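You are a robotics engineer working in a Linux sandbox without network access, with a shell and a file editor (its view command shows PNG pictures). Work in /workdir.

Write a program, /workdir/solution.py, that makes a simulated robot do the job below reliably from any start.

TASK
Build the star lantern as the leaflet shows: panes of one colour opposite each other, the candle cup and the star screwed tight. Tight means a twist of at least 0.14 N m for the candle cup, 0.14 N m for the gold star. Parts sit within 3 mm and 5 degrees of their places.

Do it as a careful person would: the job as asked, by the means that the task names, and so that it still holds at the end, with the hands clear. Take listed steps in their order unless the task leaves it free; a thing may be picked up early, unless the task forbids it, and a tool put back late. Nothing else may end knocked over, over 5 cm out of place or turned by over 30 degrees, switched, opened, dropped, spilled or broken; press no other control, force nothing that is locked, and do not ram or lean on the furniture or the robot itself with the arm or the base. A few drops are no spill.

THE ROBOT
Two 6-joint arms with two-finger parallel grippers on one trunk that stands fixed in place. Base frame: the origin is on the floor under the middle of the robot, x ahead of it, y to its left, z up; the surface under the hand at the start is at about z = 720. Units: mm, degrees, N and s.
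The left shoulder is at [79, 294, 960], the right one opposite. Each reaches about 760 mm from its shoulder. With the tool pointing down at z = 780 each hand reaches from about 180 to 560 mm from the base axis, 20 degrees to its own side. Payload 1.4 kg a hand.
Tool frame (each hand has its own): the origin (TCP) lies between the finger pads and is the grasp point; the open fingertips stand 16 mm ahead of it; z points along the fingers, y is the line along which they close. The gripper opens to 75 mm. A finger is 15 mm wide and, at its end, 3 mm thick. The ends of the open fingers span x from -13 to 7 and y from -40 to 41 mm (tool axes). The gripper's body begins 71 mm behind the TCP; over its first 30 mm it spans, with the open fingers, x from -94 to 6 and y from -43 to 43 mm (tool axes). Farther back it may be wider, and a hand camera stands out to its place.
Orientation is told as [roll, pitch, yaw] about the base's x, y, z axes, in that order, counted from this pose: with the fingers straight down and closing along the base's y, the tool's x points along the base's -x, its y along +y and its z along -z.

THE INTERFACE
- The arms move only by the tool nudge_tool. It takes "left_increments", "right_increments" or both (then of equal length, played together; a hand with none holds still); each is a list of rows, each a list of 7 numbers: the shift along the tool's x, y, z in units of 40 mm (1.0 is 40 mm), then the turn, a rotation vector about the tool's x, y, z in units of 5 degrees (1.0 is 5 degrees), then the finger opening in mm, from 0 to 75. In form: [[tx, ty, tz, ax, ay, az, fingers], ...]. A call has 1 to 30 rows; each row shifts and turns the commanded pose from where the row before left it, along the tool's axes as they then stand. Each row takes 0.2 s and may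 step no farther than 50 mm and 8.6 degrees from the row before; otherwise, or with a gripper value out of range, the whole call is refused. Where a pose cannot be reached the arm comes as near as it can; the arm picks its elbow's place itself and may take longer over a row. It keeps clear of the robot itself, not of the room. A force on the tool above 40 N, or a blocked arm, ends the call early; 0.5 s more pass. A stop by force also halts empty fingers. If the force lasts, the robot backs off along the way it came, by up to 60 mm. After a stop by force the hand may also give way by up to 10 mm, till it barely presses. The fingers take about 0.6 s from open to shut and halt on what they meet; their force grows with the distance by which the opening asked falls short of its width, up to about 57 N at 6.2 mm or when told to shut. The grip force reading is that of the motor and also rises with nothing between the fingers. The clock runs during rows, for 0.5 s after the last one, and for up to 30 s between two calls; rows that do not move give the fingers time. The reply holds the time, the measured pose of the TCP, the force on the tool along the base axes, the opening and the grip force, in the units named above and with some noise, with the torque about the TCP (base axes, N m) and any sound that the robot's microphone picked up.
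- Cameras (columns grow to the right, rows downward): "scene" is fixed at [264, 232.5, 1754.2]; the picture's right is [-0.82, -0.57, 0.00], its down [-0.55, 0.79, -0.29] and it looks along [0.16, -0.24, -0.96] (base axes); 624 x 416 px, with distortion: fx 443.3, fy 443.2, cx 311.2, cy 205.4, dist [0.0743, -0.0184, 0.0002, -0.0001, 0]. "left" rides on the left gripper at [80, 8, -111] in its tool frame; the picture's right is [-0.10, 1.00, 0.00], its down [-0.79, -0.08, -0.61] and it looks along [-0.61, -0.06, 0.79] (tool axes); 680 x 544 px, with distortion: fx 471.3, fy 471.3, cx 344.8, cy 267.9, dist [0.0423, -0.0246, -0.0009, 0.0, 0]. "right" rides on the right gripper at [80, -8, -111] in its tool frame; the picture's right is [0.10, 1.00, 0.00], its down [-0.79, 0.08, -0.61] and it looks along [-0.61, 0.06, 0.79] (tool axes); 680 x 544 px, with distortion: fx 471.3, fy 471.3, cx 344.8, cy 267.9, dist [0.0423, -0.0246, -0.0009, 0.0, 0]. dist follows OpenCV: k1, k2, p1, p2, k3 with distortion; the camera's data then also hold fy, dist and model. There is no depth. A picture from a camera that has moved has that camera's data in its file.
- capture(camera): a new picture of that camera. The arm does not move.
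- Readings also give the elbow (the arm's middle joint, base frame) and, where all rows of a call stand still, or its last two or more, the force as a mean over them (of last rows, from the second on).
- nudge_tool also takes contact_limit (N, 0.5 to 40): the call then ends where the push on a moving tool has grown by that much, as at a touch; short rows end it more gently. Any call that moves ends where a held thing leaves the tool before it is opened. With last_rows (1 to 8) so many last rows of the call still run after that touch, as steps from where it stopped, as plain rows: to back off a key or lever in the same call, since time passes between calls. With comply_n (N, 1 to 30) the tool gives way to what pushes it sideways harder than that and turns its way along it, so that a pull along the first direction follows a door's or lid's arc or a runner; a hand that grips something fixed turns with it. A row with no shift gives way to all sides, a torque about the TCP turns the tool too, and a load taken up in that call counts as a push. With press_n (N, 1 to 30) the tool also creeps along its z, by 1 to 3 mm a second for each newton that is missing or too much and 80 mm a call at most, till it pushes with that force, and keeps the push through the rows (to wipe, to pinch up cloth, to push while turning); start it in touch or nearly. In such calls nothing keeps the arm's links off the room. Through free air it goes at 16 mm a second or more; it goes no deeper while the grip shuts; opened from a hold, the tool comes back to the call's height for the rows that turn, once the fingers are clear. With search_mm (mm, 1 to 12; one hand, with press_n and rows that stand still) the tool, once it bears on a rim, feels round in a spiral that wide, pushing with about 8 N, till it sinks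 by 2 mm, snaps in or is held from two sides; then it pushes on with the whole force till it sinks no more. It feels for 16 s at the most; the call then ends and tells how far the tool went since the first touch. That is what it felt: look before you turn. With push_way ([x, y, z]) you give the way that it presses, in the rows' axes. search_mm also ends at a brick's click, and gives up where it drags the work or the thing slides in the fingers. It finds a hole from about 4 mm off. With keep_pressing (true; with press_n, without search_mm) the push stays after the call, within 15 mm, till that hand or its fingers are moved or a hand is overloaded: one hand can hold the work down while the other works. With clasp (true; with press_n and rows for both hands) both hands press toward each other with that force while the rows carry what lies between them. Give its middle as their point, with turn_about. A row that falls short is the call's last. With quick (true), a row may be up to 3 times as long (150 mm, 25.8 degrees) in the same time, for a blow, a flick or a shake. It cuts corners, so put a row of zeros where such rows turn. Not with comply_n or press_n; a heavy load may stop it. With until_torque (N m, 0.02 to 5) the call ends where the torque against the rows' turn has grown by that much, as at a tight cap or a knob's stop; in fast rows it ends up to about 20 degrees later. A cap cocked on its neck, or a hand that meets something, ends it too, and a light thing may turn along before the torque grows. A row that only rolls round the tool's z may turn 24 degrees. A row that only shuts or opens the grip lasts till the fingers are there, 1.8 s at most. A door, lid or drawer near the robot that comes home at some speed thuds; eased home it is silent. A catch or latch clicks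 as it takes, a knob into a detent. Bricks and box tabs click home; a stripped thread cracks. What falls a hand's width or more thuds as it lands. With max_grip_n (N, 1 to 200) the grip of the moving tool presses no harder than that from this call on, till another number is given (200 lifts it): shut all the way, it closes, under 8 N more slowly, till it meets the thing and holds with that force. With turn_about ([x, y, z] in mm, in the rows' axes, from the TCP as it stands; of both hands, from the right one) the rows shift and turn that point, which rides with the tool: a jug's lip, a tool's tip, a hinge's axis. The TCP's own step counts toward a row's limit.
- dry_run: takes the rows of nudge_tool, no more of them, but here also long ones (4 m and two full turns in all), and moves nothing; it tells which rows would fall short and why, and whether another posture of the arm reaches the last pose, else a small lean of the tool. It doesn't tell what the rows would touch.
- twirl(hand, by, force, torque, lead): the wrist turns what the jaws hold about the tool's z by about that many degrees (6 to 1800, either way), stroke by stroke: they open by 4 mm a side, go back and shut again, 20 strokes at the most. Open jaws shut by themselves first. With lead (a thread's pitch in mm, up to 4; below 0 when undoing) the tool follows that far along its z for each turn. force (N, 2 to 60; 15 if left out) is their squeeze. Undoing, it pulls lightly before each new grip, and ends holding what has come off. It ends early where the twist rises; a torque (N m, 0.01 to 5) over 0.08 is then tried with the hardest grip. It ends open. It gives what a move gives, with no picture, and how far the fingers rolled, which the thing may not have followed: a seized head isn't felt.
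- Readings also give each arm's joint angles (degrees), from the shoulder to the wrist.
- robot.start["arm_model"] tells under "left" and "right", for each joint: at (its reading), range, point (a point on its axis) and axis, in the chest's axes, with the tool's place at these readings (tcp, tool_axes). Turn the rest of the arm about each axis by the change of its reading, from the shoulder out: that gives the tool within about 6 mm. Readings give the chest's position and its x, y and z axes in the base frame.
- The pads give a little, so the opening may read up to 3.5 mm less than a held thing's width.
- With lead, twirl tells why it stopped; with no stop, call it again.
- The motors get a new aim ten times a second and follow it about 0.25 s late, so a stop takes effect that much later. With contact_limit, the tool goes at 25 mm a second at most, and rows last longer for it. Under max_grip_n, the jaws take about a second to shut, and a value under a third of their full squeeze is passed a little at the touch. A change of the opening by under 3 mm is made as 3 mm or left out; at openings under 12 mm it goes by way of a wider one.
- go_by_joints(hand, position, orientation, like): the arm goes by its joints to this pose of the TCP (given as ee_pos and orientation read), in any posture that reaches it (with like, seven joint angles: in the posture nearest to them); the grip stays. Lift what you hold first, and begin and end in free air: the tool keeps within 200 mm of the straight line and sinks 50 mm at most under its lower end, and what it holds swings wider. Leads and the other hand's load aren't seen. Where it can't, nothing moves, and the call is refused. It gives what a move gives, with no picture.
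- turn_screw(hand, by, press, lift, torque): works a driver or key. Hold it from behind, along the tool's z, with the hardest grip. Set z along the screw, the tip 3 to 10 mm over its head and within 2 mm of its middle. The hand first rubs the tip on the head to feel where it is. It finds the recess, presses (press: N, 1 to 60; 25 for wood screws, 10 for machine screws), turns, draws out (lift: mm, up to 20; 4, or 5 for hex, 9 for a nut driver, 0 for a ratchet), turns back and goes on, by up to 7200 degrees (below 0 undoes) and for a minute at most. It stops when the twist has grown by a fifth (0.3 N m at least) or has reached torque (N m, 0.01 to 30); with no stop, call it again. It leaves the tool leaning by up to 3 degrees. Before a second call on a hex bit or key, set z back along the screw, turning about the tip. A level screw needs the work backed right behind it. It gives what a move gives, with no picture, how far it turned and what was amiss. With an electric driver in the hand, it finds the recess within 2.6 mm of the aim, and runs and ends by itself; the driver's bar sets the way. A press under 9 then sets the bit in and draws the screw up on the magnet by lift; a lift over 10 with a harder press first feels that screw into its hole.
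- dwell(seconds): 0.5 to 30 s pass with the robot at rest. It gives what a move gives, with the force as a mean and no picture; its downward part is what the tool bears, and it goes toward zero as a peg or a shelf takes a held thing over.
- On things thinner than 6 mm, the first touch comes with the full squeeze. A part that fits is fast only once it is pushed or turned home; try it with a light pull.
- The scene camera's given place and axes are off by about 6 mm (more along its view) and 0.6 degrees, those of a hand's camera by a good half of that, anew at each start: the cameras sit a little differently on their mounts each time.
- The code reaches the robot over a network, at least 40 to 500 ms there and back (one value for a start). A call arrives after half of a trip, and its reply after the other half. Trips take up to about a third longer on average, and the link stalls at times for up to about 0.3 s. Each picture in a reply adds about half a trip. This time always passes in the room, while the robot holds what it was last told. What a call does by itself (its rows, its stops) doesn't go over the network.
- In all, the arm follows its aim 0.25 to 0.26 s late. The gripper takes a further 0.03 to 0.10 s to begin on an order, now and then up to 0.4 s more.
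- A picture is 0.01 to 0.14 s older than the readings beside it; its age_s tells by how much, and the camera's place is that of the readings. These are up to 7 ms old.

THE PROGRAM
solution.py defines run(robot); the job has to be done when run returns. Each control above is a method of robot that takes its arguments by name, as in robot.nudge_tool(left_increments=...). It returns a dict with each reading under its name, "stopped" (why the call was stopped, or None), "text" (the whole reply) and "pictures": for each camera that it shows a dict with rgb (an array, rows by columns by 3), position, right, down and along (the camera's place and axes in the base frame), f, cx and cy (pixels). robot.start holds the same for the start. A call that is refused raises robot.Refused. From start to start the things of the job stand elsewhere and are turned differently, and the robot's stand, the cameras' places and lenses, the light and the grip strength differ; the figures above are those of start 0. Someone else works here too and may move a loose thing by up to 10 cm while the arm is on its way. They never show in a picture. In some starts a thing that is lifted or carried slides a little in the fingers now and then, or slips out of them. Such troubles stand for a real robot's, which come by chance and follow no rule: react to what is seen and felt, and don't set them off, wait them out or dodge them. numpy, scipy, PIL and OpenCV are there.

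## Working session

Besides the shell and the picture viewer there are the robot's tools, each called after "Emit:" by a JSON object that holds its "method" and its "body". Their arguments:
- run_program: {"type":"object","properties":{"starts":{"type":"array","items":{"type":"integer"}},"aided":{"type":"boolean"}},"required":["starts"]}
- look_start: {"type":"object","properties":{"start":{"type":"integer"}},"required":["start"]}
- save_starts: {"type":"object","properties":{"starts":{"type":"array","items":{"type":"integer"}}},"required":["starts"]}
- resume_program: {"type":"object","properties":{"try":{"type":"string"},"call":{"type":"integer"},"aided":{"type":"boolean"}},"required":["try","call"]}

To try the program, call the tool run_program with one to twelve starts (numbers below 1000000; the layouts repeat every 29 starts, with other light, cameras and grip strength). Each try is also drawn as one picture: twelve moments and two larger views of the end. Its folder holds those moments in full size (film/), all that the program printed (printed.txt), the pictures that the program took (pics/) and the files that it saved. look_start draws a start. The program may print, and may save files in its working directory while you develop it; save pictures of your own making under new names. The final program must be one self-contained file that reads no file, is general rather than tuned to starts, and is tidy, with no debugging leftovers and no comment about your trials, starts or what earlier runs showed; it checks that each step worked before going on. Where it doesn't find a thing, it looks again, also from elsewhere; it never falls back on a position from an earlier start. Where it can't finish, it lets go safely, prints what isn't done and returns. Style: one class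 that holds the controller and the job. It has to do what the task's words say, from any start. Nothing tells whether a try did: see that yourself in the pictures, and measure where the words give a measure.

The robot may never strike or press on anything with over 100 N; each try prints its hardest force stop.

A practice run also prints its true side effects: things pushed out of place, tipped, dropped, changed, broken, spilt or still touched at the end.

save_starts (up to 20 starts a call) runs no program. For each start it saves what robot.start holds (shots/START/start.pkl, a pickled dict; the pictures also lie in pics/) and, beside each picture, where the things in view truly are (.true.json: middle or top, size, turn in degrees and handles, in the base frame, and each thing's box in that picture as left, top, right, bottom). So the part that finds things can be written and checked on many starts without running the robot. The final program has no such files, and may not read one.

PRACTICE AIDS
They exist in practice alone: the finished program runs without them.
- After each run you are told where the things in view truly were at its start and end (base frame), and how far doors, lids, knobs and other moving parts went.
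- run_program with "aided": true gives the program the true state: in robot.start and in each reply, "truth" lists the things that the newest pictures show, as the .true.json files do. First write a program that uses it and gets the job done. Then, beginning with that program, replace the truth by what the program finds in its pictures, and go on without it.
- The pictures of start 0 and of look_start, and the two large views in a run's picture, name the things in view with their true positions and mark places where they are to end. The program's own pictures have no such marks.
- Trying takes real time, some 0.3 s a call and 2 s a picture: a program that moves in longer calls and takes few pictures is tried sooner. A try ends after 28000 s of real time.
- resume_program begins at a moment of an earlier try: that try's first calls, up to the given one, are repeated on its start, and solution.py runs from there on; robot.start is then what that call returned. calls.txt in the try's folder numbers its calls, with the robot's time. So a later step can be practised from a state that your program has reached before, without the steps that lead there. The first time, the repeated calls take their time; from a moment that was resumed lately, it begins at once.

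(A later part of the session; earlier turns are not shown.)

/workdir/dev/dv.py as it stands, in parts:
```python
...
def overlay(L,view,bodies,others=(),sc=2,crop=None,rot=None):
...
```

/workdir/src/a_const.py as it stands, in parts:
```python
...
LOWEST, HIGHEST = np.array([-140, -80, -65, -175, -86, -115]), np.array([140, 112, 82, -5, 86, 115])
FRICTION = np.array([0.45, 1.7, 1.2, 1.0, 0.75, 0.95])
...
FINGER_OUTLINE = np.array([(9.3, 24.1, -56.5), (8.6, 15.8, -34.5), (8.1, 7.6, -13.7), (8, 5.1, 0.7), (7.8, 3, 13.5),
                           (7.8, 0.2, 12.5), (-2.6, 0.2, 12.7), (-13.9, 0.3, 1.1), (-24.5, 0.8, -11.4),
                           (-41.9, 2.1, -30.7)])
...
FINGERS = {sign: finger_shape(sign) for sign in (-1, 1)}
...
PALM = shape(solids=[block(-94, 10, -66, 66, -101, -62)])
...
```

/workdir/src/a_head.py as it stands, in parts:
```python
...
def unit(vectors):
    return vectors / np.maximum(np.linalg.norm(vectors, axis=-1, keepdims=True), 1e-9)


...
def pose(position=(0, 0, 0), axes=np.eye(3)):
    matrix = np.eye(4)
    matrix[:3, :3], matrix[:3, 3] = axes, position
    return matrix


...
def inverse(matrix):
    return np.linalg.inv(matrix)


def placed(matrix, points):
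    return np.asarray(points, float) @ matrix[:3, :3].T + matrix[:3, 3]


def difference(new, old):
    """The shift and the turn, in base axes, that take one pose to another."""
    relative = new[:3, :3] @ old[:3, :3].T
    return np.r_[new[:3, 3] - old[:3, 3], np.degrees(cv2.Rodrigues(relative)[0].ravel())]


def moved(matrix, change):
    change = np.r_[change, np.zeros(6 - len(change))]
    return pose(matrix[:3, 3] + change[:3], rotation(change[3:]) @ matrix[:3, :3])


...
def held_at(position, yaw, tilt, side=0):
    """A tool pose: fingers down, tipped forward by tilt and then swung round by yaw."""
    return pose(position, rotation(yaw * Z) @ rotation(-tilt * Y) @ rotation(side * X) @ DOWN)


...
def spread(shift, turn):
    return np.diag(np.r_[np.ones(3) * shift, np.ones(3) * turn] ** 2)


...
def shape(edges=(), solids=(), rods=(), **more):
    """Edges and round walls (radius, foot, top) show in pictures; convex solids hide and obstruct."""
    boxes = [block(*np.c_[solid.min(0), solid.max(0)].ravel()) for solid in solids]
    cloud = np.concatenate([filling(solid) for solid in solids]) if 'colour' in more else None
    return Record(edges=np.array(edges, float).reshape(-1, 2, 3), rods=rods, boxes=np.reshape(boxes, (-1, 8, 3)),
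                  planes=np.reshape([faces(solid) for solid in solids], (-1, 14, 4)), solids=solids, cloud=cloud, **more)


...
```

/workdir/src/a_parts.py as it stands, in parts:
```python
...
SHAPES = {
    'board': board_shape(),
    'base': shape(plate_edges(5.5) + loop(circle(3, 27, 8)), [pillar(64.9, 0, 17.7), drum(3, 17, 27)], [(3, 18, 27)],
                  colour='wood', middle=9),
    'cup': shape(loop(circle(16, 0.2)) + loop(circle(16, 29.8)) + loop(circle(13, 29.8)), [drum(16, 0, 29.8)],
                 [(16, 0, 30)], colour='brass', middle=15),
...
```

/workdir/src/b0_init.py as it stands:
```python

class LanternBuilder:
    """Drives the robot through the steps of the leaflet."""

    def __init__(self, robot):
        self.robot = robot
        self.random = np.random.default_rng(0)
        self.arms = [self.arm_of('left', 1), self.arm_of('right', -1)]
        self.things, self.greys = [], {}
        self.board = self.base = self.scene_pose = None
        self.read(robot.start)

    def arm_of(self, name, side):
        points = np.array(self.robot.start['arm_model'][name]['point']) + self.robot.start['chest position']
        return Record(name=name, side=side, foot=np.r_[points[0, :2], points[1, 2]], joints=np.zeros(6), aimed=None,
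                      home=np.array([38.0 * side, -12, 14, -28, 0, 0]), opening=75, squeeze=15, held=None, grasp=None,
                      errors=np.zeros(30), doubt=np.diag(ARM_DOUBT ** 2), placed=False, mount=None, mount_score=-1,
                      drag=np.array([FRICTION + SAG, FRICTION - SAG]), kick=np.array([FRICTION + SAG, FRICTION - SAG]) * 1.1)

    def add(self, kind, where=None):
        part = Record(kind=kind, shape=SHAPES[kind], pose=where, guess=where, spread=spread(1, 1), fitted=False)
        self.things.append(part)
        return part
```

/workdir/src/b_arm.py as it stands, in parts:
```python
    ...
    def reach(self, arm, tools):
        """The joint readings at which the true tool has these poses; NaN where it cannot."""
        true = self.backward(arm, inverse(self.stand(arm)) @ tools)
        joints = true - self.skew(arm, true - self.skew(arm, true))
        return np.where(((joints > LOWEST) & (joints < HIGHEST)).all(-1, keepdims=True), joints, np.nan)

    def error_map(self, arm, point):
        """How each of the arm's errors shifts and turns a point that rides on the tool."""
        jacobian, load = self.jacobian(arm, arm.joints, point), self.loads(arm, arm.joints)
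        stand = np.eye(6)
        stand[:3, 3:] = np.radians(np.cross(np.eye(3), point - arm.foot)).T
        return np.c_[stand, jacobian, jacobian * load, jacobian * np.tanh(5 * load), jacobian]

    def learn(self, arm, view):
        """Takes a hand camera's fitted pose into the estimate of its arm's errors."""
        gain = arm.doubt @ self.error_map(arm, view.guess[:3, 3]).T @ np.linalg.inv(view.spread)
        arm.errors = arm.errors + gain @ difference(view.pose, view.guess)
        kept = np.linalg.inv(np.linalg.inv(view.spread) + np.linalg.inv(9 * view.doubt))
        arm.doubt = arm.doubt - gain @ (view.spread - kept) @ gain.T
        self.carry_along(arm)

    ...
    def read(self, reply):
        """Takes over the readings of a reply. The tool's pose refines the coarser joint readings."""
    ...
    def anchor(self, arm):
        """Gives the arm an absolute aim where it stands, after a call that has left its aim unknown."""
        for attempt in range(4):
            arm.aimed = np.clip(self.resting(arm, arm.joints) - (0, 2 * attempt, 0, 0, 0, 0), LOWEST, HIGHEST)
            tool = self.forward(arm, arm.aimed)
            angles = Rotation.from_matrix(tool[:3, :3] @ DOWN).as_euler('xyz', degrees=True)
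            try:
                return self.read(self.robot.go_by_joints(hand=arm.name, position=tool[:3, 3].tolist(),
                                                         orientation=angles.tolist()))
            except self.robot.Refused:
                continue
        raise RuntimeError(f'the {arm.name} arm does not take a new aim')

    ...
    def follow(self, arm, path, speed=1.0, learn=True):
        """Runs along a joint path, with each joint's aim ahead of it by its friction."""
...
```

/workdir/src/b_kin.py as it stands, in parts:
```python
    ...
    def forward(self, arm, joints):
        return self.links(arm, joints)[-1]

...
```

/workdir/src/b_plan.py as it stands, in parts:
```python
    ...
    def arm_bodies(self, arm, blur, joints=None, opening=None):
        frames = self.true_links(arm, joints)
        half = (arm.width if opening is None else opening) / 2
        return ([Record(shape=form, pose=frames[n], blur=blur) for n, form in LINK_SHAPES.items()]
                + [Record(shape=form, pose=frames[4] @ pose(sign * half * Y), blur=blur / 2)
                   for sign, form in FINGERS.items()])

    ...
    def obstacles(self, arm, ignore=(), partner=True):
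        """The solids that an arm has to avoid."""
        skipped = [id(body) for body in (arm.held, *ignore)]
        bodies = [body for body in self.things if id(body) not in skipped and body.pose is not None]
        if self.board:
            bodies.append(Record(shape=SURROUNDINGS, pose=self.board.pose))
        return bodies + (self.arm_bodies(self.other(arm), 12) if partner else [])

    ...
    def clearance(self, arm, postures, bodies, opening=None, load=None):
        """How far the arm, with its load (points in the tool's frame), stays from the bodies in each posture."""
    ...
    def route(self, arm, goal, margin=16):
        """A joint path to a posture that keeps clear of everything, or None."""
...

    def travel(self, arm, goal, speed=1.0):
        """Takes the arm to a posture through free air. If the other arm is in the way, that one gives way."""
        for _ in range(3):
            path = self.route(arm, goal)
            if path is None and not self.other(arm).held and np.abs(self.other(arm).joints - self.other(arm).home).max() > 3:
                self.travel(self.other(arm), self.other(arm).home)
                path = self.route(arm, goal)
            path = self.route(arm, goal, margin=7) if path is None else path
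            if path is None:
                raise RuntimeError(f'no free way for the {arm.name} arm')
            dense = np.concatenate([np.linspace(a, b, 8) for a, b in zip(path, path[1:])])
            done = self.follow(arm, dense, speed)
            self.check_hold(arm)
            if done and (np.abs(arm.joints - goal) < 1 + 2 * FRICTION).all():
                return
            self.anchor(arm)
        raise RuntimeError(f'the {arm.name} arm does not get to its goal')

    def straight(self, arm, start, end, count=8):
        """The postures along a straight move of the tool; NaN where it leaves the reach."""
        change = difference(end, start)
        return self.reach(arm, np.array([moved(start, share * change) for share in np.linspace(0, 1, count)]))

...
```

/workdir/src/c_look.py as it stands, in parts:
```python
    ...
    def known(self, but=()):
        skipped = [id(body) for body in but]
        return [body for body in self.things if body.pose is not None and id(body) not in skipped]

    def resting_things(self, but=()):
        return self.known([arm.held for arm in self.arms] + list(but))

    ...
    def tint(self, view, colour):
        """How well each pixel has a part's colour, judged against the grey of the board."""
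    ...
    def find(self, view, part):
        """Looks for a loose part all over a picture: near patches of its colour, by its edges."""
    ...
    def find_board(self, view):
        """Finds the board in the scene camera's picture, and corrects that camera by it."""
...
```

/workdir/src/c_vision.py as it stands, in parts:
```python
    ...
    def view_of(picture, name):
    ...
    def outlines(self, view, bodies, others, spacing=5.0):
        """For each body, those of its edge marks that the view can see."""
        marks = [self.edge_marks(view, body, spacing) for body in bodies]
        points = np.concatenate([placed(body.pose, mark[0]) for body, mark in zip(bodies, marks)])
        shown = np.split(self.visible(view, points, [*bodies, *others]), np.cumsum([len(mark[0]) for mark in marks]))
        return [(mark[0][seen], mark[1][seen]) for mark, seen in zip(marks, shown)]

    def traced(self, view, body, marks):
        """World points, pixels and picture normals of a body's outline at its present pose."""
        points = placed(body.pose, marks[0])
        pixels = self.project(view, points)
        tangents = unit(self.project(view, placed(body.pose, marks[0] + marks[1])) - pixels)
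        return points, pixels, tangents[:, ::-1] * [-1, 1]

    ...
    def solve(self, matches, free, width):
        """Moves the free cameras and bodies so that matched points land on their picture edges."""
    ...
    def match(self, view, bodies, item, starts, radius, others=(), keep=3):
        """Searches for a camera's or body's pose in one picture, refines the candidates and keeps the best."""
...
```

```bash
cd /workdir; cat src/c_vision.py src/c_look.py; cat dev/off.py dev/dv.py
```

```text
    # ---------------------------------------------------------------- fitting models to pictures

    @staticmethod
    def view_of(picture, name):
        left, _, right = np.linalg.svd(np.array([picture['right'], picture['down'], picture['along']]).T)
        image = np.asarray(picture['rgb'], np.float32)
        return Record(name=name, image=image, size=np.array(image.shape[1::-1]), maps=None, screens=[],
                      focal=np.array([picture['f'], picture.get('fy', picture['f'])]),
                      centre=np.array([picture['cx'], picture['cy']]),
                      dist=np.array(picture.get('dist', [0.0] * 5), float),
                      pose=pose(picture['position'], left @ right))

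    @staticmethod
    def project(view, points):
        local = (points - view.pose[:3, 3]) @ view.pose[:3, :3]
        depth = np.maximum(local[..., 2], 1.0)
        x, y = local[..., 0] / depth, local[..., 1] / depth
        k1, k2, p1, p2 = view.dist[:4]
        r2 = np.minimum(x * x + y * y, 2.0)
        gain = 1 + r2 * (k1 + r2 * k2)
        return np.stack([x * gain + 2 * p1 * x * y + p2 * (r2 + 2 * x * x),
                         y * gain + 2 * p2 * x * y + p1 * (r2 + 2 * y * y)], -1) * view.focal + view.centre

    @staticmethod
    def at_height(view, pixels, height):
        """Where the rays through some pixels meet a level plane."""
        lens = np.c_[np.r_[np.diag(view.focal), [[0, 0]]], np.r_[view.centre, 1]]
        flat = cv2.undistortPoints(np.array(pixels, float).reshape(-1, 1, 2), lens, view.dist).reshape(-1, 2)
        rays = np.c_[flat, np.ones(len(flat))] @ view.pose[:3, :3].T
        return view.pose[:3, 3] + rays * (height - view.pose[2, 3]) / np.minimum(rays[:, 2:], -1e-3)

    def visible(self, view, points, bodies):
        """Which points lie in the picture with no body in front of them."""
        eye, along = view.pose[:3, 3], view.pose[:3, 2]
        pixels = self.project(view, points)
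        shown = ((points - eye) @ along > 20) & (pixels > 4).all(1) & (pixels < view.size - 5).all(1)
        planes, boxes = solids_of([*view.screens, *bodies])
        corners, depths = self.project(view, boxes), (boxes - eye) @ along
        margin = np.where(depths.min(1) < 10, 1e6, 8 * view.focal[0] / depths.min(1).clip(10))[:, None]
        low, high = corners.min(1) - margin, corners.max(1) + margin
        u, v = pixels[:, :1], pixels[:, 1:]
        point, solid = np.nonzero((u > low[:, 0]) & (u < high[:, 0]) & (v > low[:, 1]) & (v < high[:, 1])
                                  & shown[:, None] & (depths.max(1) > 0))
        room = (planes[..., 3] - 0.4 - planes[..., :3] @ eye)[solid]
        rate = np.einsum('nkd,nd->nk', planes[solid, :, :3], points[point] - eye) + 1e-9
        reach = room / rate
        hidden = np.where(rate < 0, reach, 0).max(1, initial=0) < np.where(rate > 0, reach, 1).min(1, initial=1)
        shown[point[hidden]] = False
        return shown

    @staticmethod
    def edge_marks(view, body, spacing):
        """Points along a body's edges, with the edges' directions, in the body's frame."""
        eye = placed(inverse(body.pose), view.pose[:3, 3])
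        edges = [body.shape.edges]
        for radius, foot, top in body.shape.rods:
            sides = np.arctan2(eye[1], eye[0]) + np.array([-1, 1]) * np.arccos(radius / max(np.hypot(*eye[:2]), radius))
            edges.append([[(radius * np.cos(a), radius * np.sin(a), z) for z in (foot, top)] for a in sides])
        edges = np.concatenate(edges)
        along, sight = edges[:, 1] - edges[:, 0], edges.mean(1) - eye
        across = along - unit(sight) * (along * unit(sight)).sum(1, keepdims=True)
        length = np.linalg.norm(across, axis=1) / np.linalg.norm(sight, axis=1) * view.focal[0]
        counts = np.clip(np.round(length / spacing), 1, 60).astype(int)
        index = np.repeat(np.arange(len(edges)), counts)
        share = (np.arange(len(index)) - np.repeat(np.cumsum(counts) - counts, counts) + 0.7) / (counts[index] + 0.4)
        return edges[index, 0] + share[:, None] * along[index], unit(along)[index]

    def outlines(self, view, bodies, others, spacing=5.0):
        """For each body, those of its edge marks that the view can see."""
        marks = [self.edge_marks(view, body, spacing) for body in bodies]
        points = np.concatenate([placed(body.pose, mark[0]) for body, mark in zip(bodies, marks)])
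        shown = np.split(self.visible(view, points, [*bodies, *others]), np.cumsum([len(mark[0]) for mark in marks]))
        return [(mark[0][seen], mark[1][seen]) for mark, seen in zip(marks, shown)]

    def traced(self, view, body, marks):
        """World points, pixels and picture normals of a body's outline at its present pose."""
        points = placed(body.pose, marks[0])
        pixels = self.project(view, points)
        tangents = unit(self.project(view, placed(body.pose, marks[0] + marks[1])) - pixels)
        return points, pixels, tangents[:, ::-1] * [-1, 1]

    @staticmethod
    def nearest_edges(view, pixels, normals, width):
        """How far along each normal the likeliest picture edge lies, and how distinct it is."""
        steps = np.arange(-int(5 * width) - 5, int(5 * width) + 6) / 2
        tangents = normals[:, ::-1] * [-1, 1]
        profile = 0
        for side in (-1.5, 0, 1.5):
            grid = (pixels + side * tangents)[:, None] + steps[:, None] * normals[:, None]
            profile = profile + cv2.remap(view.image, grid.astype(np.float32), None, cv2.INTER_LINEAR,
                                          borderMode=cv2.BORDER_REPLICATE) / 3
        slope = np.linalg.norm(profile[:, 4:] - profile[:, :-4], axis=2)
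        before, here, after = slope[:, :-2], slope[:, 1:-1], slope[:, 2:]
        contrast = here / (np.linalg.norm(profile[:, 3:-3], axis=2) + 60) * ((here > before) & (here >= after))
        best = (np.minimum(contrast, 0.2) * np.exp(-0.5 * (steps[3:-3] / width) ** 2)).argmax(1)
        pick = np.arange(len(best)), best
        fraction = (before - after)[pick] / np.minimum((before - 2 * here + after)[pick], -1e-6)
        return steps[3:-3][best] + 0.25 * np.clip(fraction, -1, 1), np.clip((contrast[pick] - 0.015) / 0.06, 0, 1)

    def solve(self, matches, free, width):
        """Moves the free cameras and bodies so that matched points land on their picture edges."""
        slots = {id(item): slice(6 * n, 6 * n + 6) for n, item in enumerate(free)}
        for _ in range(2):
            normal, pull = np.zeros((6 * len(free),) * 2), np.zeros(6 * len(free))
            for item in free:
                slot, firmness = slots[id(item)], np.linalg.inv(item.spread)
                normal[slot, slot], pull[slot] = firmness, firmness @ difference(item.guess, item.pose)
            for view, body, own, goals, normals, weights in matches:
                points = placed(body.pose, own)
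                misses = ((goals - self.project(view, points)) * normals).sum(1)
                local = (points - view.pose[:3, 3]) @ view.pose[:3, :3]
                slope = np.c_[normals, -(normals * local[:, :2]).sum(1) / local[:, 2]] * view.focal[0] / local[:, 2:]
                slope = slope @ view.pose[:3, :3].T
                jacobian = np.zeros((len(own), len(pull)))
                for item, sign in ((view, -1), (body, 1)):
                    if id(item) in slots:
                        lever = np.radians(np.cross(points - item.pose[:3, 3], slope))
                        jacobian[:, slots[id(item)]] = sign * np.c_[slope, lever]
                weights = weights / (1 + (2 * misses / width) ** 2) / max(width, 1)
                normal += jacobian.T @ (jacobian * weights[:, None])
                pull += jacobian.T @ (misses * weights)
            doubt = np.linalg.inv(normal)
            for item in free:
                slot = slots[id(item)]
                item.pose, item.doubt = moved(item.pose, (doubt @ pull)[slot]), doubt[slot, slot]

    def fit(self, views, bodies, free, others=(), widths=(3, 2, 1.4, 1, 0.8)):
        """Refines poses by their edges. Each view and body is told how many marks it has and what share fits."""
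        pairs = [(view, body) for view in views for body in bodies]
        for number, width in enumerate(widths):
            if number in (0, 2):
                marks = [mark for view in views for mark in self.outlines(view, bodies, others)]
            matches = []
            for (view, body), mark in zip(pairs, marks):
                if len(mark[0]):
                    _, pixels, normals = self.traced(view, body, mark)
                    offsets, weights = self.nearest_edges(view, pixels, normals, width)
                    matches.append((view, body, mark[0], pixels + offsets[:, None] * normals, normals, weights))
            self.solve(matches, free, width)
        for item in [*views, *bodies]:
            item.marks = item.hits = 0
        for view, body, own, goals, normals, weights in matches:
            misses = ((goals - self.project(view, placed(body.pose, own))) * normals).sum(1)
            for item in (view, body):
                item.marks += len(own)
                item.hits += (weights * np.exp(-(misses / 0.9) ** 2)).sum()
        for item in [*views, *bodies]:
            item.score = item.hits / (item.marks + 5)

    @staticmethod
    def edge_maps(view):
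        """For eight directions, how near each pixel is to an edge of that direction."""
        if view.maps is None:
            view.scale = 1 if view.name == 'scene' else 2
            image = cv2.GaussianBlur(view.image, (0, 0), 0.5 * view.scale + 0.1)
            light = np.linalg.norm(image, axis=2) + 60
            across, down = cv2.Sobel(image, -1, 1, 0) / 8, cv2.Sobel(image, -1, 0, 1) / 8
            xx, yy, xy = [(a * b).sum(2) / light ** 2 for a, b in ((across, across), (down, down), (across, down))]
            size = np.sqrt(xx + yy)
            ridge = size > 0.7 * cv2.dilate(size, np.ones((3, 3), np.uint8))
            strength = np.clip((size - 0.006) / 0.025, 0, 1) * ridge
            angle = np.arctan2(2 * xy, xx - yy) * 4 / np.pi
            maps = []
            for direction in range(8):
                layer = strength * np.clip(2.4 - 2 * np.abs((angle - direction + 4) % 8 - 4), 0, 1)
                layer = cv2.dilate(layer, np.ones((2 * view.scale - 1,) * 2, np.uint8))[::view.scale, ::view.scale]
                layer = cv2.GaussianBlur(layer, (0, 0), 0.7)
                maps.append(layer - 0.5 * cv2.blur(layer, (13, 13)))
            view.maps = np.array(maps, np.float32)
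        return view.maps

    def search(self, view, bodies, item, starts, radius, others=(), keep=1, fixed=True):
        """Slides the outline over the picture from each starting pose of a camera or body. Gives the best poses."""
        maps = self.edge_maps(view)
        span = int(np.ceil(radius / view.scale))
        windows = sliding_window_view(np.pad(maps, ((0, 0), (span, span), (span, span))), (2 * span + 1,) * 2, (1, 2))
        penalty = 1 - 0.2 * (np.hypot(*np.mgrid[-span:span + 1, -span:span + 1]) / span) ** 2
        origin, guess, found, marks = item.pose, item.guess, [], None
        for start in starts:
            item.pose = start
            if marks is None or item is not view:
                marks = self.outlines(view, bodies, others, 3.0 * view.scale)
                stride = 1 + sum(len(mark[0]) for mark in marks) // 400
                marks = [(points[::stride], along[::stride]) for points, along in marks]
            traces = [self.traced(view, body, mark) for body, mark in zip(bodies, marks)]
            pixels, normals = (np.concatenate([trace[n] for trace in traces]) for n in (1, 2))
            if len(pixels) < 8:
                continue
            cells = np.clip(np.round(pixels / view.scale).astype(int), 0, np.array(maps.shape[:0:-1]) - 1)
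            directions = np.round(np.arctan2(normals[:, 1], normals[:, 0]) * 8 / np.pi).astype(int) % 8
            total = sum(windows[d, y, x] for d, (x, y) in zip(directions, cells)) * penalty / (len(cells) + 10)
            for _ in range(keep):
                _, best, _, cell = cv2.minMaxLoc(total)
                found.append((best, start, marks, traces, (np.array(cell) - span) * view.scale))
                cv2.circle(total, cell, 2, -1.0, -1)
        poses = []
        for _, start, marks, traces, shift in sorted(found, key=lambda entry: -entry[0])[:keep]:
            item.pose = start
            item.guess = guess if fixed else start
            self.solve([(view, body, mark[0], trace[1] + shift, np.tile(axis, (len(mark[0]), 1)), np.ones(len(mark[0])))
                        for body, mark, trace in zip(bodies, marks, traces) for axis in np.eye(2)], [item], 8 + radius / 4)
            poses.append(item.pose)
        item.pose = origin
        return poses

    def match(self, view, bodies, item, starts, radius, others=(), keep=3):
        """Searches for a camera's or body's pose in one picture, refines the candidates and keeps the best."""
        best = (0.0, 0, item.pose, item.spread)
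        for candidate in self.search(view, bodies, item, starts, radius, others, keep):
            item.pose = candidate
            self.fit([view], bodies, [item], others)
            if item.score > best[0]:
                best = item.score, item.marks, item.pose, item.doubt
        item.score, item.marks, item.pose, item.doubt = best
        return item.score

    # ---------------------------------------------------------------- looking

    def known(self, but=()):
        skipped = [id(body) for body in but]
        return [body for body in self.things if body.pose is not None and id(body) not in skipped]

    def resting_things(self, but=()):
        return self.known([arm.held for arm in self.arms] + list(but))

    def snap(self, name):
        view = self.view_of(self.robot.capture(camera=name)['pictures'][name], name)
        view.screens = [body for arm in self.arms for body in self.arm_bodies(arm, 5 if arm.name != name else 3)]
        return view

    def look_over(self):
        """A picture of the scene camera, whose pose is known once the board has been found."""
        view = self.snap('scene')
        view.pose = view.guess = self.scene_pose if self.board else view.pose
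        view.spread, view.sure = spread(0.3, 0.02), True
        return view

    def find_mount(self, arm, view):
        """Finds how the camera sits on its hand from the outline of the open fingers."""
        given = inverse(self.forward(arm, arm.joints)) @ view.pose
        lines = [(FINGER_OUTLINE + (0, arm.width / 2, 0)) * (1, sign, 1) for sign in (-1, 1)]
        fingers = Record(shape=shape([edge for line in lines for edge in zip(line, line[1:])]), pose=np.eye(4))
        own = Record(**{**vars(view), 'pose': given, 'guess': given, 'spread': spread(2.5, 0.2), 'screens': [
            Record(shape=shape(solids=[pillar(1, 900, 901)]), pose=np.eye(4))]})
        score = self.match(own, [fingers], own, [given @ pose(depth * Z) for depth in range(-6, 7, 2)], 26, keep=4)
        view.maps, view.scale = own.maps, own.scale
        if score > arm.mount_score:
            arm.mount, arm.mount_score = own.pose, score

    def look(self, arm, unsure=()):
        """A picture of a hand's camera, placed by the edges of the things at rest in it."""
        view = self.snap(arm.name)
        if arm.mount_score < 0.8 and arm.width > 60 and not arm.held:
            self.find_mount(arm, view)
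        view.pose = view.guess = self.tool(arm) @ arm.mount
        errors = self.error_map(arm, view.pose[:3, 3])
        view.spread = errors @ arm.doubt @ errors.T + spread(0.4, 0.08)
        own = self.arm_bodies(arm, 3)[-3:]
        view.screens = own + self.arm_bodies(self.other(arm), 7)
        view.screens[0] = Record(shape=PALM, pose=own[0].pose, blur=2)
        wide = np.sqrt(view.spread.diagonal()[3:].max())
        draws = self.random.multivariate_normal(np.zeros(6), view.spread, 4 + int(12 * wide))
        marks = self.resting_things(unsure)
        rest = self.known(marks)
        self.match(view, marks, view, [view.pose] + [moved(view.pose, draw) for draw in draws], 16 + 14 * wide, rest,
                   keep=2 + int(2 * wide))
        change = difference(view.pose, view.guess)
        view.sure = view.score > 0.42 and view.marks > 120 and change @ np.linalg.solve(view.spread, change) < 60
        if view.sure:
            self.learn(arm, view)
            arm.placed = True
            view.guess, view.spread = view.pose, 9 * view.doubt + spread(0.3, 0.05)
        else:
            view.pose = view.guess
        view.screens = [Record(shape=PALM, pose=view.pose @ inverse(arm.mount), blur=2)] + [
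            Record(shape=form, pose=view.pose @ inverse(arm.mount) @ pose(sign * arm.width / 2 * Y), blur=1.5)
            for sign, form in FINGERS.items()] + view.screens[3:]
        return view

    def tint(self, view, colour):
        """How well each pixel has a part's colour, judged against the grey of the board."""
        spots = placed(self.board.pose, np.mgrid[-200:120:20, -400:401:20, 0:1].reshape(3, -1).T)
        pixels = self.project(view, spots[self.visible(view, spots, self.known())]).round().astype(int)
        if len(pixels) > 15:
            self.greys[view.name] = np.median(view.image[pixels[:, 1], pixels[:, 0]], 0)
        grey = self.greys.get(view.name, np.full(3, 170, np.float32))
        red, green, blue = np.moveaxis(np.log(view.image / grey + 0.03), -1, 0)
        warm, yellow, lit = red - green, green - blue, ramp(np.maximum(red, green), -1.8, -1.2)
        return lit * {
            'brass': lambda: ramp(yellow, 0.42, 0.65) * ramp(warm, 0.8, 0.6) * ramp(warm, -0.05, 0.05),
            'wood': lambda: ramp(warm, 0.27, 0.35) * ramp(warm, 0.7, 0.6) * ramp(yellow, 0.15, 0.25) * ramp(yellow, 0.7, 0.55),
            'red': lambda: ramp(warm - yellow, 0.2, 0.4),
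            'green': lambda: ramp(warm, -0.12, -0.25),
            'wax': lambda: ramp(blue, 0.05, 0.2) * ramp(yellow, 0.2, 0.1),
            'post': lambda: ramp(yellow, 0.06, 0.12) * ramp(yellow, 0.3, 0.22) * ramp(warm, 0.22, 0.15) * ramp(red, -0.3, 0),
            'tin': lambda: ramp(warm, 0.02, 0.05) * ramp(warm, 0.3, 0.2) * ramp(yellow, 0.25, 0.15),
        }[colour]()

    def silhouette(self, view, bodies):
        mask = np.zeros(view.image.shape[:2], np.uint8)
        for body in bodies:
            for solid in body.shape.solids:
                corners = placed(body.pose, solid)
                if ((corners - view.pose[:3, 3]) @ view.pose[:3, 2]).max() > 10:
                    cv2.fillConvexPoly(mask, cv2.convexHull(self.project(view, corners).round().astype(np.int32)), 1)
        return mask

    def stands_out(self, view, body, tint, open_ground):
        """How much more of its colour there is within a body's silhouette than around it."""
        inside = self.silhouette(view, [body])
        width = 14 * view.focal[0] / np.linalg.norm(view.pose[:3, 3] - body.pose[:3, 3])
        around = cv2.dilate(inside, np.ones((2 * int(min(width, 30)) + 1,) * 2, np.uint8)) > inside
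        inside, around = (inside > 0) & open_ground, around & open_ground
        return (tint[inside].sum() - 0.7 * tint[around].sum()) / (inside.sum() + 10)

    def ground(self, point):
        """The height of the board or the table under a point."""
        x, y, _ = placed(inverse(self.board.pose), point)
        return self.board.pose[2, 3] - 9 * (not (-215 < x < 125 and abs(y) < 420))

    def ways_to_rest(self, part, point):
        """The poses in which a part may stand or lie with its middle over a point."""
        stances = {'cup': [(0, 15, [0])], 'candle': [(0, 36, [0])], 'frame': [(0, 9, range(0, 90, 6))],
                   'roof': [(0, 30, range(0, 90, 6))],
                   'star': [(0, 22, range(0, 180, 30)), (102, 10, range(0, 360, 12))]}.get(part.kind, [])
        return [pose((*point[:2], self.ground(point) + height)) @ spun(yaw) @ spun(tip, X) @ pose(-part.shape.middle * Z)
                for tip, height, yaws in stances for yaw in yaws]

    def rest_spread(self, part):
        if part.kind == 'star':
            return spread((30, 30, 4), (9, 9, 30))
        return spread((30, 30, 0.7), (0.4, 0.4, 30))

    def settle_on(self, view, part, starts, radius, tint, open_ground):
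        """Fits a part at rest from several starting poses. Gives its merit by edges and colour, and its pose."""
        part.spread, others, best = self.rest_spread(part), self.known([part]), (0, None)
        for tipped in {round(start[2, 2], 2) for start in starts}:
            alike = [start for start in starts if round(start[2, 2], 2) == tipped]
            for candidate in self.search(view, [part], part, alike, radius, others, 2 + len(alike) // 12, fixed=False):
                part.pose = part.guess = candidate
                self.fit([view], [part], [part], others)
                colour = 0.8 if part.kind == 'roof' else self.stands_out(view, part, tint, open_ground)
                merit = part.score * (0.5 + 0.6 * np.clip(colour, -0.3, 0.8))
                best = max(best, (merit, part.pose), key=lambda entry: entry[0])
        return best

    def find(self, view, part):
        """Looks for a loose part all over a picture: near patches of its colour, by its edges."""
        part.pose = None
        tint = self.tint(view, part.shape.colour)
        alike = [body for body in self.known([self.board]) if body.shape.colour == part.shape.colour or body.kind == 'roof']
        open_ground = cv2.dilate(self.silhouette(view, alike), np.ones((3, 3), np.uint8)) == 0
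        cells = np.mgrid[0:view.size[1]:3, 0:view.size[0]:3][::-1].reshape(2, -1).T
        spots = self.at_height(view, cells, self.board.pose[2, 3] + part.shape.middle)
        x, y, _ = placed(inverse(self.board.pose), spots).T
        usable = (x > -268) & (x < 125) & (np.abs(y) < 430)
        cells, spots = cells[usable], spots[usable]
        shown = self.visible(view, spots, [self.board])
        cells, spots = cells[shown], spots[shown]
        if len(spots) < 50:
            return False
        scales = view.focal[0] / np.linalg.norm(spots - view.pose[:3, 3], axis=1)
        size, best = np.ptp(part.shape.cloud[:, 0]), (0, None)
        blur = min(size * np.median(scales) / 4, 15)
        strength = cv2.GaussianBlur(tint * open_ground, (0, 0), blur)
        strength = (strength - 0.7 * cv2.blur(strength, (int(10 * blur),) * 2))[cells[:, 1], cells[:, 0]]
        for _ in range(5):
            peak = strength.argmax()
            if strength[peak] < 0.03 or best[0] > 0.66:
                break
            starts, radius = self.ways_to_rest(part, spots[peak]), (0.3 * size + 18) * scales[peak]
            best = max(best, self.settle_on(view, part, starts, radius, tint, open_ground), key=lambda entry: entry[0])
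            strength = strength * (np.linalg.norm(spots - spots[peak], axis=1) > 0.4 * size + 12)
        part.merit, part.pose = best if best[0] > 0.3 else (0, None)
        return part.pose is not None

    def find_board(self, view):
        """Finds the board in the scene camera's picture, and corrects that camera by it."""
        board = Record(kind='board', shape=SHAPES['board'], spread=spread((200, 200, 1), (0.01, 0.01, 2)))
        base = shape(np.r_[SHAPES['board'].edges, SHAPES['base'].edges], [pillar(65, 0, 17.7)])
        both = Record(shape=base, pose=pose((600, 0, 729)), guess=pose((600, 0, 729)), spread=board.spread)
        starts = [pose((x, y, 729)) @ spun(yaw) for x in (480, 600, 720) for y in (-180, -60, 60, 180) for yaw in (-3, 0, 3)]
        self.match(view, [both], both, starts, 40)
        view.spread = spread(5, 0.4)
        self.fit([view], [both], [both, view])
        if both.score > 0.4:
            board.pose, self.scene_pose = both.pose, view.pose
            return board
src='/workdir/src/'
exec(''.join(open(src+f+'.py').read() for f in 'a_head a_const a_parts b0_init b_kin b_arm b_plan c_vision c_look'.split()));exec(open('/workdir/dev/dv.py').read())
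import json
KIND={'short candle':'candle','grooved post':'post','red pane':'red pane','green pane':'green pane','top frame':'frame','tin roof':'roof','candle cup':'cup','gold star':'star'}
def body(k,T,sp=spread(1,1)): return Record(kind=k,shape=SHAPES[k],pose=T,guess=T,spread=sp)
def truth(n):
    seen={}
    for c in('scene','left','right'):
        for t in json.load(open(f'/workdir/shots/{n}/pics/000_{c}.true.json'))['things']: seen[(t['name'],tuple(t['centre']))]=t
    return list(seen.values())
def true_bodies(n):
    th=truth(n);out=[]
    p=min((t['centre'] for t in th if t['name']=='grooved post'),key=lambda c:c[1]);B=np.array([p[0]+130,p[1]-200,729])
    out=[body('board',pose(B)),body('base',pose(B))]
    for t in th:
        if t['name'] not in KIND: continue
        k=KIND[t['name']];R=rotation([0,0,0 if k=='post' else t['yaw']])@rotation([t['tilt'] if k=='star' else 0,0,0])
        out.append(body(k,pose(np.array(t['centre'])-R[:,2]*t['size'][2]/2,R)))
    return out
def fake(n):
    st=pickle.load(open(f'/workdir/shots/{n}/start.pkl','rb'))
    return LanternBuilder(Record(start=st,capture=lambda camera:st))
# development helpers (exec after the library)
import pickle,os,sys,time
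np.set_printoptions(precision=2,suppress=True,linewidth=200)
def overlay(L,view,bodies,others=(),sc=2,crop=None,rot=None):
    im=cv2.resize(np.clip(view.image,0,255).astype(np.uint8)[...,::-1],None,fx=sc,fy=sc,interpolation=cv2.INTER_CUBIC)
    for b,m in zip(bodies,L.outlines(view,bodies,others,5.0/sc) if bodies else []):
        if not len(m[0]): continue
        for u in (L.project(view,placed(b.pose,m[0]))+0.5)*sc-0.5:
            im[int(round(u[1])),int(round(u[0]))]=(255,0,255)
            if sc>2: im[int(round(u[1])):int(round(u[1]))+2,int(round(u[0])):int(round(u[0]))+2]=(255,0,255)
    if crop is not None:
        c,r=crop;u=(L.project(view,np.array(c,float))*sc).astype(int);r=int(r*sc)
        im=cv2.copyMakeBorder(im,r,r,r,r,0);u=np.clip(u,0,np.array(view.size)*sc-1);im=im[u[1]:u[1]+2*r,u[0]:u[0]+2*r]
    return im[::-1,::-1] if (view.name!='scene' if rot is None else rot) else im
def sheet(ims,cols,name='/workdir/tmp/m.png'):
    h=max(i.shape[0] for i in ims);w=max(i.shape[1] for i in ims)
    W=np.zeros((h*((len(ims)+cols-1)//cols),w*cols,3),np.uint8)
    for j,i in enumerate(ims):
        i=np.ascontiguousarray(i);cv2.putText(i,str(j),(3,14),0,0.5,(255,255,0),1)
        W[j//cols*h:j//cols*h+i.shape[0],j%cols*w:j%cols*w+i.shape[1]]=i
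    cv2.imwrite(name,W)
```

View /workdir/start0/pics/000_scene.png

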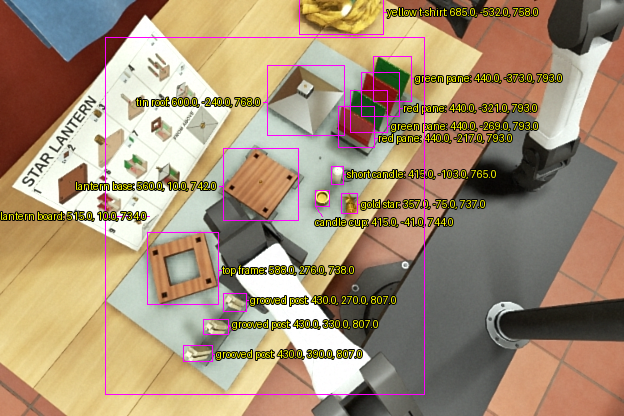

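```bash
cd /workdir; python - <<'E'
import re
s=open('src/c_look.py').read()
a=s.index("    def snap(self, name):"); b=s.index("    def tint(self")
s=s[:a]+'''    def snap(self, name):
        return self.view_of(self.robot.capture(camera=name)['pictures'][name], name)

    def look_over(self):
        """A picture of the scene camera, whose pose is known once the board has been found."""
        view = self.snap('scene')
        view.screens = [body for arm in self.arms for body in self.arm_bodies(arm, 5)]
        view.pose = view.guess = self.scene_pose if self.board else view.pose
        view.spread, view.sure = spread(0.3, 0.02), True
        return view

    def find_mount(self, arm, view):
        """Finds how the camera sits on its hand from the outline of the open fingers."""
        given = inverse(self.forward(arm, arm.joints)) @ view.pose
        lines = [(FINGER_OUTLINE + (0, arm.width / 2, 0)) * (1, sign, 1) for sign in (-1, 1)]
        fingers = Record(shape=shape([edge for line in lines for edge in zip(line, line[1:])]), pose=np.eye(4))
        own = Record(**{**vars(view), 'pose': given, 'guess': given, 'spread': spread(2.5, 0.2),
                        'screens': [Record(shape=PALM, pose=pose(-99 * Z))]})
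        score = self.match(own, [fingers], own, [given @ pose(depth * Z) for depth in range(-6, 7, 2)], 26, keep=4)
        if score > arm.mount_score:
            arm.mount, arm.mount_score = own.pose if score > 0.6 else given, score
        arm.lens = {name: vars(view)[name] for name in ('size', 'focal', 'centre', 'dist')}

    def screen(self, arm, view):
        """Tells a hand camera's view what its own fingers and the other arm hide."""
        tool = view.pose @ inverse(arm.mount)
        view.screens = [Record(shape=PALM, pose=tool, blur=2), *self.arm_bodies(self.other(arm), 6)] + [
            Record(shape=form, pose=tool @ pose(sign * arm.width / 2 * Y), blur=1.5) for sign, form in FINGERS.items()]

    def tool_doubt(self, arm, point):
        errors = self.error_map(arm, point)
        return errors @ arm.doubt @ errors.T + spread(0.4, 0.08)

    def draws(self, item, count):
        """A body's or camera's guessed pose, and others scattered as widely as the guess is doubtful."""
        changes = self.random.multivariate_normal(np.zeros(6), item.spread, count)
        return [item.guess] + [moved(item.guess, change) for change in changes]

    def look(self, arm, unsure=()):
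        """A picture of a hand's camera, placed by the edges of the things at rest in it."""
        view = self.snap(arm.name)
        if arm.mount_score < 0.8 and arm.width > 60 and not arm.held:
            self.find_mount(arm, view)
        view.pose = view.guess = self.tool(arm) @ arm.mount
        view.spread = self.tool_doubt(arm, view.pose[:3, 3])
        self.screen(arm, view)
        wide = np.sqrt(view.spread.diagonal()[3:].max())
        marks = self.resting_things(unsure)
        self.match(view, marks, view, self.draws(view, 4 + int(12 * wide)), 16 + 14 * wide, self.known(marks),
                   keep=2 + int(2 * wide))
        change = difference(view.pose, view.guess)
        view.sure = view.score > 0.42 and view.marks > 120 and change @ np.linalg.solve(view.spread, change) < 60
        if view.sure:
            self.learn(arm, view)
            arm.placed = True
            view.guess, view.spread = view.pose, 9 * view.doubt + spread(0.3, 0.05)
        else:
            view.pose = view.guess
        self.screen(arm, view)
        return view

    def stations(self, arm, point, distances):
        """Free postures from which the arm's camera sees a point above its fingers."""
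        spots = [placed(arm.mount, distance * unit(Z - 0.2 * Y)) for distance in distances]
        tools = np.array([held_at(point, yaw, tilt) @ pose(-spot) for spot in spots
                          for yaw in range(-120, 121, 15) for tilt in (-25, -10, 5, 20, 32, 44, 56)])
        postures = self.reach(arm, tools)
        postures = postures[self.leeway(postures) > 3]
        return postures[self.clearance(arm, postures, self.obstacles(arm)) > 17] if len(postures) else postures

    def insight(self, arm, posture, subjects):
        """How doubtful the subjects' feet would remain after a picture from a posture."""
        view = Record(pose=self.tool(arm, posture) @ arm.mount, spread=spread(2, 0.5), **arm.lens)
        view.guess = view.pose
        self.screen(arm, view)
        bodies = subjects + self.known(subjects)
        matches = [(view, body, mark[0], *self.traced(view, body, mark)[1:], np.full(len(mark[0]), 0.5))
                   for body, mark in zip(bodies, self.outlines(view, bodies, [], 14)) if len(mark[0])]
        self.solve(matches, [view, *subjects], 1, rounds=1)
        return sum(np.log(np.trace(body.doubt[:2, :2]) + 0.2 * np.trace(body.doubt[2:, 2:]) + 0.02) for body in subjects)

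    def watch(self, arm, point, subjects, distances=(190, 240, 310), avoid=()):
        """Takes an arm to where its camera will learn most about some bodies. Tells whether there was such a place."""
        postures = self.stations(arm, point, distances)
        for used in avoid:
            eyes = (self.tool(arm, postures) @ arm.mount)[:, :3, 3]
            postures = postures[unit(eyes - point) @ unit(used.pose[:3, 3] - point) < 0.93]
        postures = self.random.permutation(postures)[:60]
        costs = [self.insight(arm, posture, subjects) + np.abs(posture - arm.joints).max() / 400 for posture in postures]
        for index in np.argsort(costs)[:4]:
            path = self.route(arm, postures[index])
            if path is not None:
                self.travel(arm, postures[index], path)
                return True
        return False

'''+s[b:]
s=s.replace("best[0] > 0.3 else","best[0] > 0.36 else")
open('src/c_look.py','w').write(s)
s=open('src/c_vision.py').read()
s=s.replace("def solve(self, matches, free, width):","def solve(self, matches, free, width, rounds=2):").replace("        for _ in range(2):\n            normal, pull","        for _ in range(rounds):\n            normal, pull")
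open('src/c_vision.py','w').write(s)
s=open('src/b_plan.py').read()
a=s.index("    def travel(self"); b=s.index("    def straight(")
s=s[:a]+'''    def travel(self, arm, goal, path=None):
        """Takes the arm to a posture through free air. If the other arm is in the way, that one gives way."""
        other = self.other(arm)
        for _ in range(3):
            path = self.route(arm, goal) if path is None else path
            if path is None and not other.held and np.abs(other.joints - other.home).max() > 5:
                self.travel(other, other.home)
                path = self.route(arm, goal)
            path = self.route(arm, goal, margin=7) if path is None else path
            if path is None:
                raise Setback(f'no free way for the {arm.name} arm')
            done = self.follow(arm, np.concatenate([np.linspace(a, b, 8) for a, b in zip(path, path[1:])]))
            self.check_hold(arm)
            if done and (np.abs(arm.joints - goal) < 1 + 2 * FRICTION).all():
                return
            self.anchor(arm)
            path = None
        raise Setback(f'the {arm.name} arm does not get to its goal')

    @staticmethod
    def leeway(postures):
        """How many degrees the joints have to their limits; negative out of reach."""
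        return np.nan_to_num(np.minimum(postures - LOWEST, HIGHEST - postures).min(-1), nan=-1)

'''+s[b:]
open('src/b_plan.py','w').write(s)
s=open('src/b0_init.py').read()
s=s.replace("class LanternBuilder:",'''class Setback(Exception):
    """A step has gone wrong and has to be begun again."""


class LanternBuilder:''').replace("mount=None, mount_score=-1,","mount=None, mount_score=-1, lens=None,")
open('src/b0_init.py','w').write(s)
s=open('src/b_arm.py').read()
s=s.replace("raise RuntimeError(","raise Setback(")
open('src/b_arm.py','w').write(s)
E
cat > src/d_survey.py <<'E'

    # ---------------------------------------------------------------- finding the parts

    def survey(self):
        """Finds the board and the parts, and lets each arm find out where it truly is."""
        for arm in self.arms:
            self.find_mount(arm, self.view_of(self.robot.start['pictures'][arm.name], arm.name))
            self.anchor(arm)
        board = self.find_board(self.look_over())
        if board is None:
            for arm in self.arms:
                self.follow(arm, [arm.joints, arm.home])
            board = self.find_board(self.look_over())
        if board is None:
            raise Setback('the board is not to be seen')
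        self.board, self.base = self.add('board', board.pose), self.add('base', board.pose)
        self.posts = [self.add('post', board.pose @ pose(socket)) for socket in POST_RACK]
        self.panes = [self.add('red pane', board.pose @ pose(slot)) for slot in PANE_RACK]
        for arm in self.arms:
            self.travel(arm, arm.home)
        view = self.look_over()
        self.frame, self.roof, self.candle, self.cup, self.star = loose = [
            self.add(kind) for kind in ('frame', 'roof', 'candle', 'cup', 'star')]
        for part in loose:
            self.find(view, part)
        for arm in self.arms:
            self.calibrate(arm)

    def calibrate(self, arm):
        """Looks at the board from several sides, until the arm's errors are known."""
        views = []
        for spot in [(0, 0, 0), (-90, 170 * arm.side, 0), (-40, 60 * arm.side, 0), (-60, 0, 0), (0, 0, 0)]:
            if len(views) < 3 and self.watch(arm, placed(self.board.pose, spot), [self.base], (340, 400), views):
                view = self.look(arm, [self.star])
                views += [view] * int(view.sure)
        self.travel(arm, arm.home)

    def check_hold(self, arm):
        pass
E
cat >> src/a_parts.py <<'E'

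POST_RACK = [(-130, 200 + 60 * n, 0) for n in range(4)]
PANE_RACK = [(-120, -227 - 52 * n, 0) for n in range(4)]
E
cat > dev/devrun.py <<'E'


exec(open('/workdir/dev/dv.py').read())
KIND={'short candle':'candle','grooved post':'post','red pane':'red pane','green pane':'green pane','top frame':'frame','tin roof':'roof','candle cup':'cup','gold star':'star','lantern base':'base'}
class Counted:
    def __init__(s,robot,n=0): s.r=robot;s.n=n;s.start=robot.start;s.Refused=robot.Refused;s.truth={};s.log=None
    def __getattr__(s,k):
        f=getattr(s.r,k)
        def g(**kw):
            s.n+=1;r=f(**kw)
            if isinstance(r,dict):
                if r.get('stopped') and s.log: s.log('STOP',k,r['stopped'])
                if 'truth' in r and k=='capture': s.last_truth=r['truth']
                t=r.get('text','')
                if s.log and r.get('sound'): s.log('SOUND',r.get('sound'))
            return r
        return g
class Dev(LanternBuilder):
    loud=1
    def log(s,*a):
        with open('log.txt','a') as f: print(f'[{s.robot.n} {s.reply.get("time",0):.0f}s]',*[np.round(x,2) if isinstance(x,(float,np.floating,np.ndarray)) else x for x in a],file=f)
    def say(s,*a):
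        s.log(*a);print(*[np.round(x,2) if isinstance(x,(float,np.floating,np.ndarray)) else x for x in a])
    def keep(s,view,bodies=None):
        os.makedirs('v',exist_ok=True)
        cv2.imwrite(f'v/{view.n:04d}_{view.name}.jpg',overlay(s,view,s.known() if bodies is None else bodies,sc=2),[1,88])
    def snap(s,name):
        v=super().snap(name);v.n=s.robot.n;return v
    def look(s,arm,unsure=()):
        t=time.process_time();p=s.tool(arm)@arm.mount;v=super().look(arm,unsure)
        s.log('look',arm.name,'sure' if v.sure else 'UNSURE',v.score,v.marks,'chg',difference(v.pose,p),'cpu %.1f'%(time.process_time()-t));s.keep(v);return v
    def true(s,part):
        """truth of the nearest thing of that kind in the newest picture: centre relative to the base, tilt, yaw"""
        th=getattr(s.robot,'last_truth',None) if 'last_truth' in vars(s.robot) else None
        if not th or part.pose is None: return None
        if isinstance(th,dict): th=th.get('things',th)
        c=[t for t in th if KIND.get(t['name'])==part.kind]
        b=[t for t in th if t['name']=='lantern base']
        if b and getattr(s,'offset',None) is None: s.offset=np.array(b[0]['centre'])-placed(s.base.pose,(0,0,13.5))
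        if not c or getattr(s,'offset',None) is None: return None
        t=min(c,key=lambda t:np.linalg.norm(np.array(t['centre'])-s.offset-part.pose[:3,3]-part.shape.middle*part.pose[:3,2]))
        return np.array(t['centre'])-s.offset-placed(part.pose,(0,0,t['size'][2]/2)),t.get('tilt'),t.get('yaw')
    def check(s,name):
        st={k:v for k,v in vars(s).items() if k!='robot'};st['reply']={k:v for k,v in s.reply.items() if k!='pictures'};st['n']=s.robot.n
        class P(pickle.Pickler):
            def persistent_id(p,o):
                for k,v in SHAPES.items():
                    if o is v: return k
        with open(f'ck_{name}.pkl','wb') as f: P(f).dump(st)
        s.log('CHECKPOINT',name,s.robot.n)
def restore(robot,path):
    class U(pickle.Unpickler):
        def persistent_load(p,k): return SHAPES[k]
    st=U(open(path,'rb')).load();L=Dev.__new__(Dev);L.robot=Counted(robot,st.pop('n'));vars(L).update(st);L.robot.log=L.log;return L
def begin(robot):
    L=Dev(Counted(robot));L.robot.log=L.log;return L
E
cat > dev/build.sh <<'E'
#!/bin/bash
# usage: build.sh script.py  (dev build)   |  build.sh final
cd /workdir/src
F="a_head.py a_const.py a_parts.py b0_init.py b_kin.py b_arm.py b_plan.py c_vision.py c_look.py $(ls d_*.py e_*.py f_*.py 2>/dev/null)"
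if [ "$1" = final ]; then cat $F z_run.py > ../solution.py; else cat $F ../dev/devrun.py ../$1 > ../solution.py; fi
cat $F ../dev/devrun.py > ../dev/lib.py
python -m py_compile ../solution.py && wc -l ../solution.py
E
chmod +x dev/build.sh; mkdir -p t
cat > t/s1.py <<'E'
def run(robot):
    L=begin(robot);t=time.process_time()
    L.survey();L.check('survey')
    v=L.look_over();L.keep(v)
    L.say('mount',[round(a.mount_score,2) for a in L.arms],'cpu',time.process_time()-t,'calls',L.robot.n)
    for p in L.things[-5:]: L.log(p.kind,getattr(p,'merit',0),L.true(p))
    for a in L.arms: L.log(a.name,a.errors[:12],a.drag.ravel())
E
dev/build.sh t/s1.py; sed -i 's/c_vision c_look/c_vision c_look d_survey/' dev/off.py
```

```text
1167 ../solution.py
```

Emit:
{"method": "run_program", "body": {"starts": [0], "aided": true}}

```text
start 0: the program ran to its end; ended at 78 s after 23 calls; force stops 0; side effects: none; picture: runs/010_start0/film.png
truly, at the start (base frame, mm): short candle middle [415.0, -103.0, 765.0], turned -8.0 degrees; grooved post middle [430.0, 210.0, 807.0], turned -90.0 degrees; grooved post middle [430.0, 270.0, 807.0], turned -90.0 degrees; grooved post middle [430.0, 330.0, 807.0], turned -90.0 degrees; grooved post middle [430.0, 390.0, 807.0], turned -90.0 degrees; red pane middle [440.0, -217.0, 793.0], turned 0.0 degrees; green pane middle [440.0, -269.0, 793.0], turned 0.0 degrees; red pane middle [440.0, -321.0, 793.0], turned 0.0 degrees; green pane middle [440.0, -373.0, 793.0], turned 0.0 degrees; top frame middle [588.0, 276.0, 738.0], turned -38.0 degrees; tin roof middle [600.0, -240.0, 768.0], turned -90.0 degrees; candle cup middle [415.0, -41.0, 744.0], turned -148.0 degrees; gold star middle [357.0, -75.0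, 737.0], turned 36.0 degrees; lantern board middle [515.0, 10.0, 734.0], turned -90.0 degrees; lantern base middle [560.0, 10.0, 742.0], turned -90.0 degrees; yellow t-shirt middle [685.0, -532.0, 758.0], its own corners (two of the hem, then the upper outer ends) [[687.0, -605.0, 721.0], [677.0, -544.0, 721.0], [771.0, -477.0, 721.0], [605.0, -586.0, 721.0]], the middle of its top edge [687.0, -452.0, 732.0], 18% lying open
truly, at the end (base frame, mm): short candle middle [415.0, -103.0, 765.0], turned -8.0 degrees; grooved post middle [430.0, 210.0, 807.0], turned -90.0 degrees; grooved post middle [430.0, 270.0, 807.0], turned -90.0 degrees; grooved post middle [430.0, 330.0, 807.0], turned -90.0 degrees; grooved post middle [430.0, 390.0, 807.0], turned -90.0 degrees; red pane middle [440.0, -217.0, 793.0], turned 0.0 degrees; green pane middle [440.0, -269.0, 793.0], turned 0.0 degrees; red pane middle [440.0, -321.0, 793.0], turned 0.0 degrees; green pane middle [440.0, -373.0, 793.0], turned 0.0 degrees; top frame middle [588.0, 276.0, 738.0], turned -38.0 degrees; tin roof middle [600.0, -240.0, 768.0], turned -90.0 degrees; candle cup middle [415.0, -41.0, 744.0], turned -148.0 degrees; gold star middle [357.0, -75.0, 737.0], turned 36.0 degrees
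mount [np.float64(0.85), np.float64(0.9)] cpu 14.83 calls 23
```

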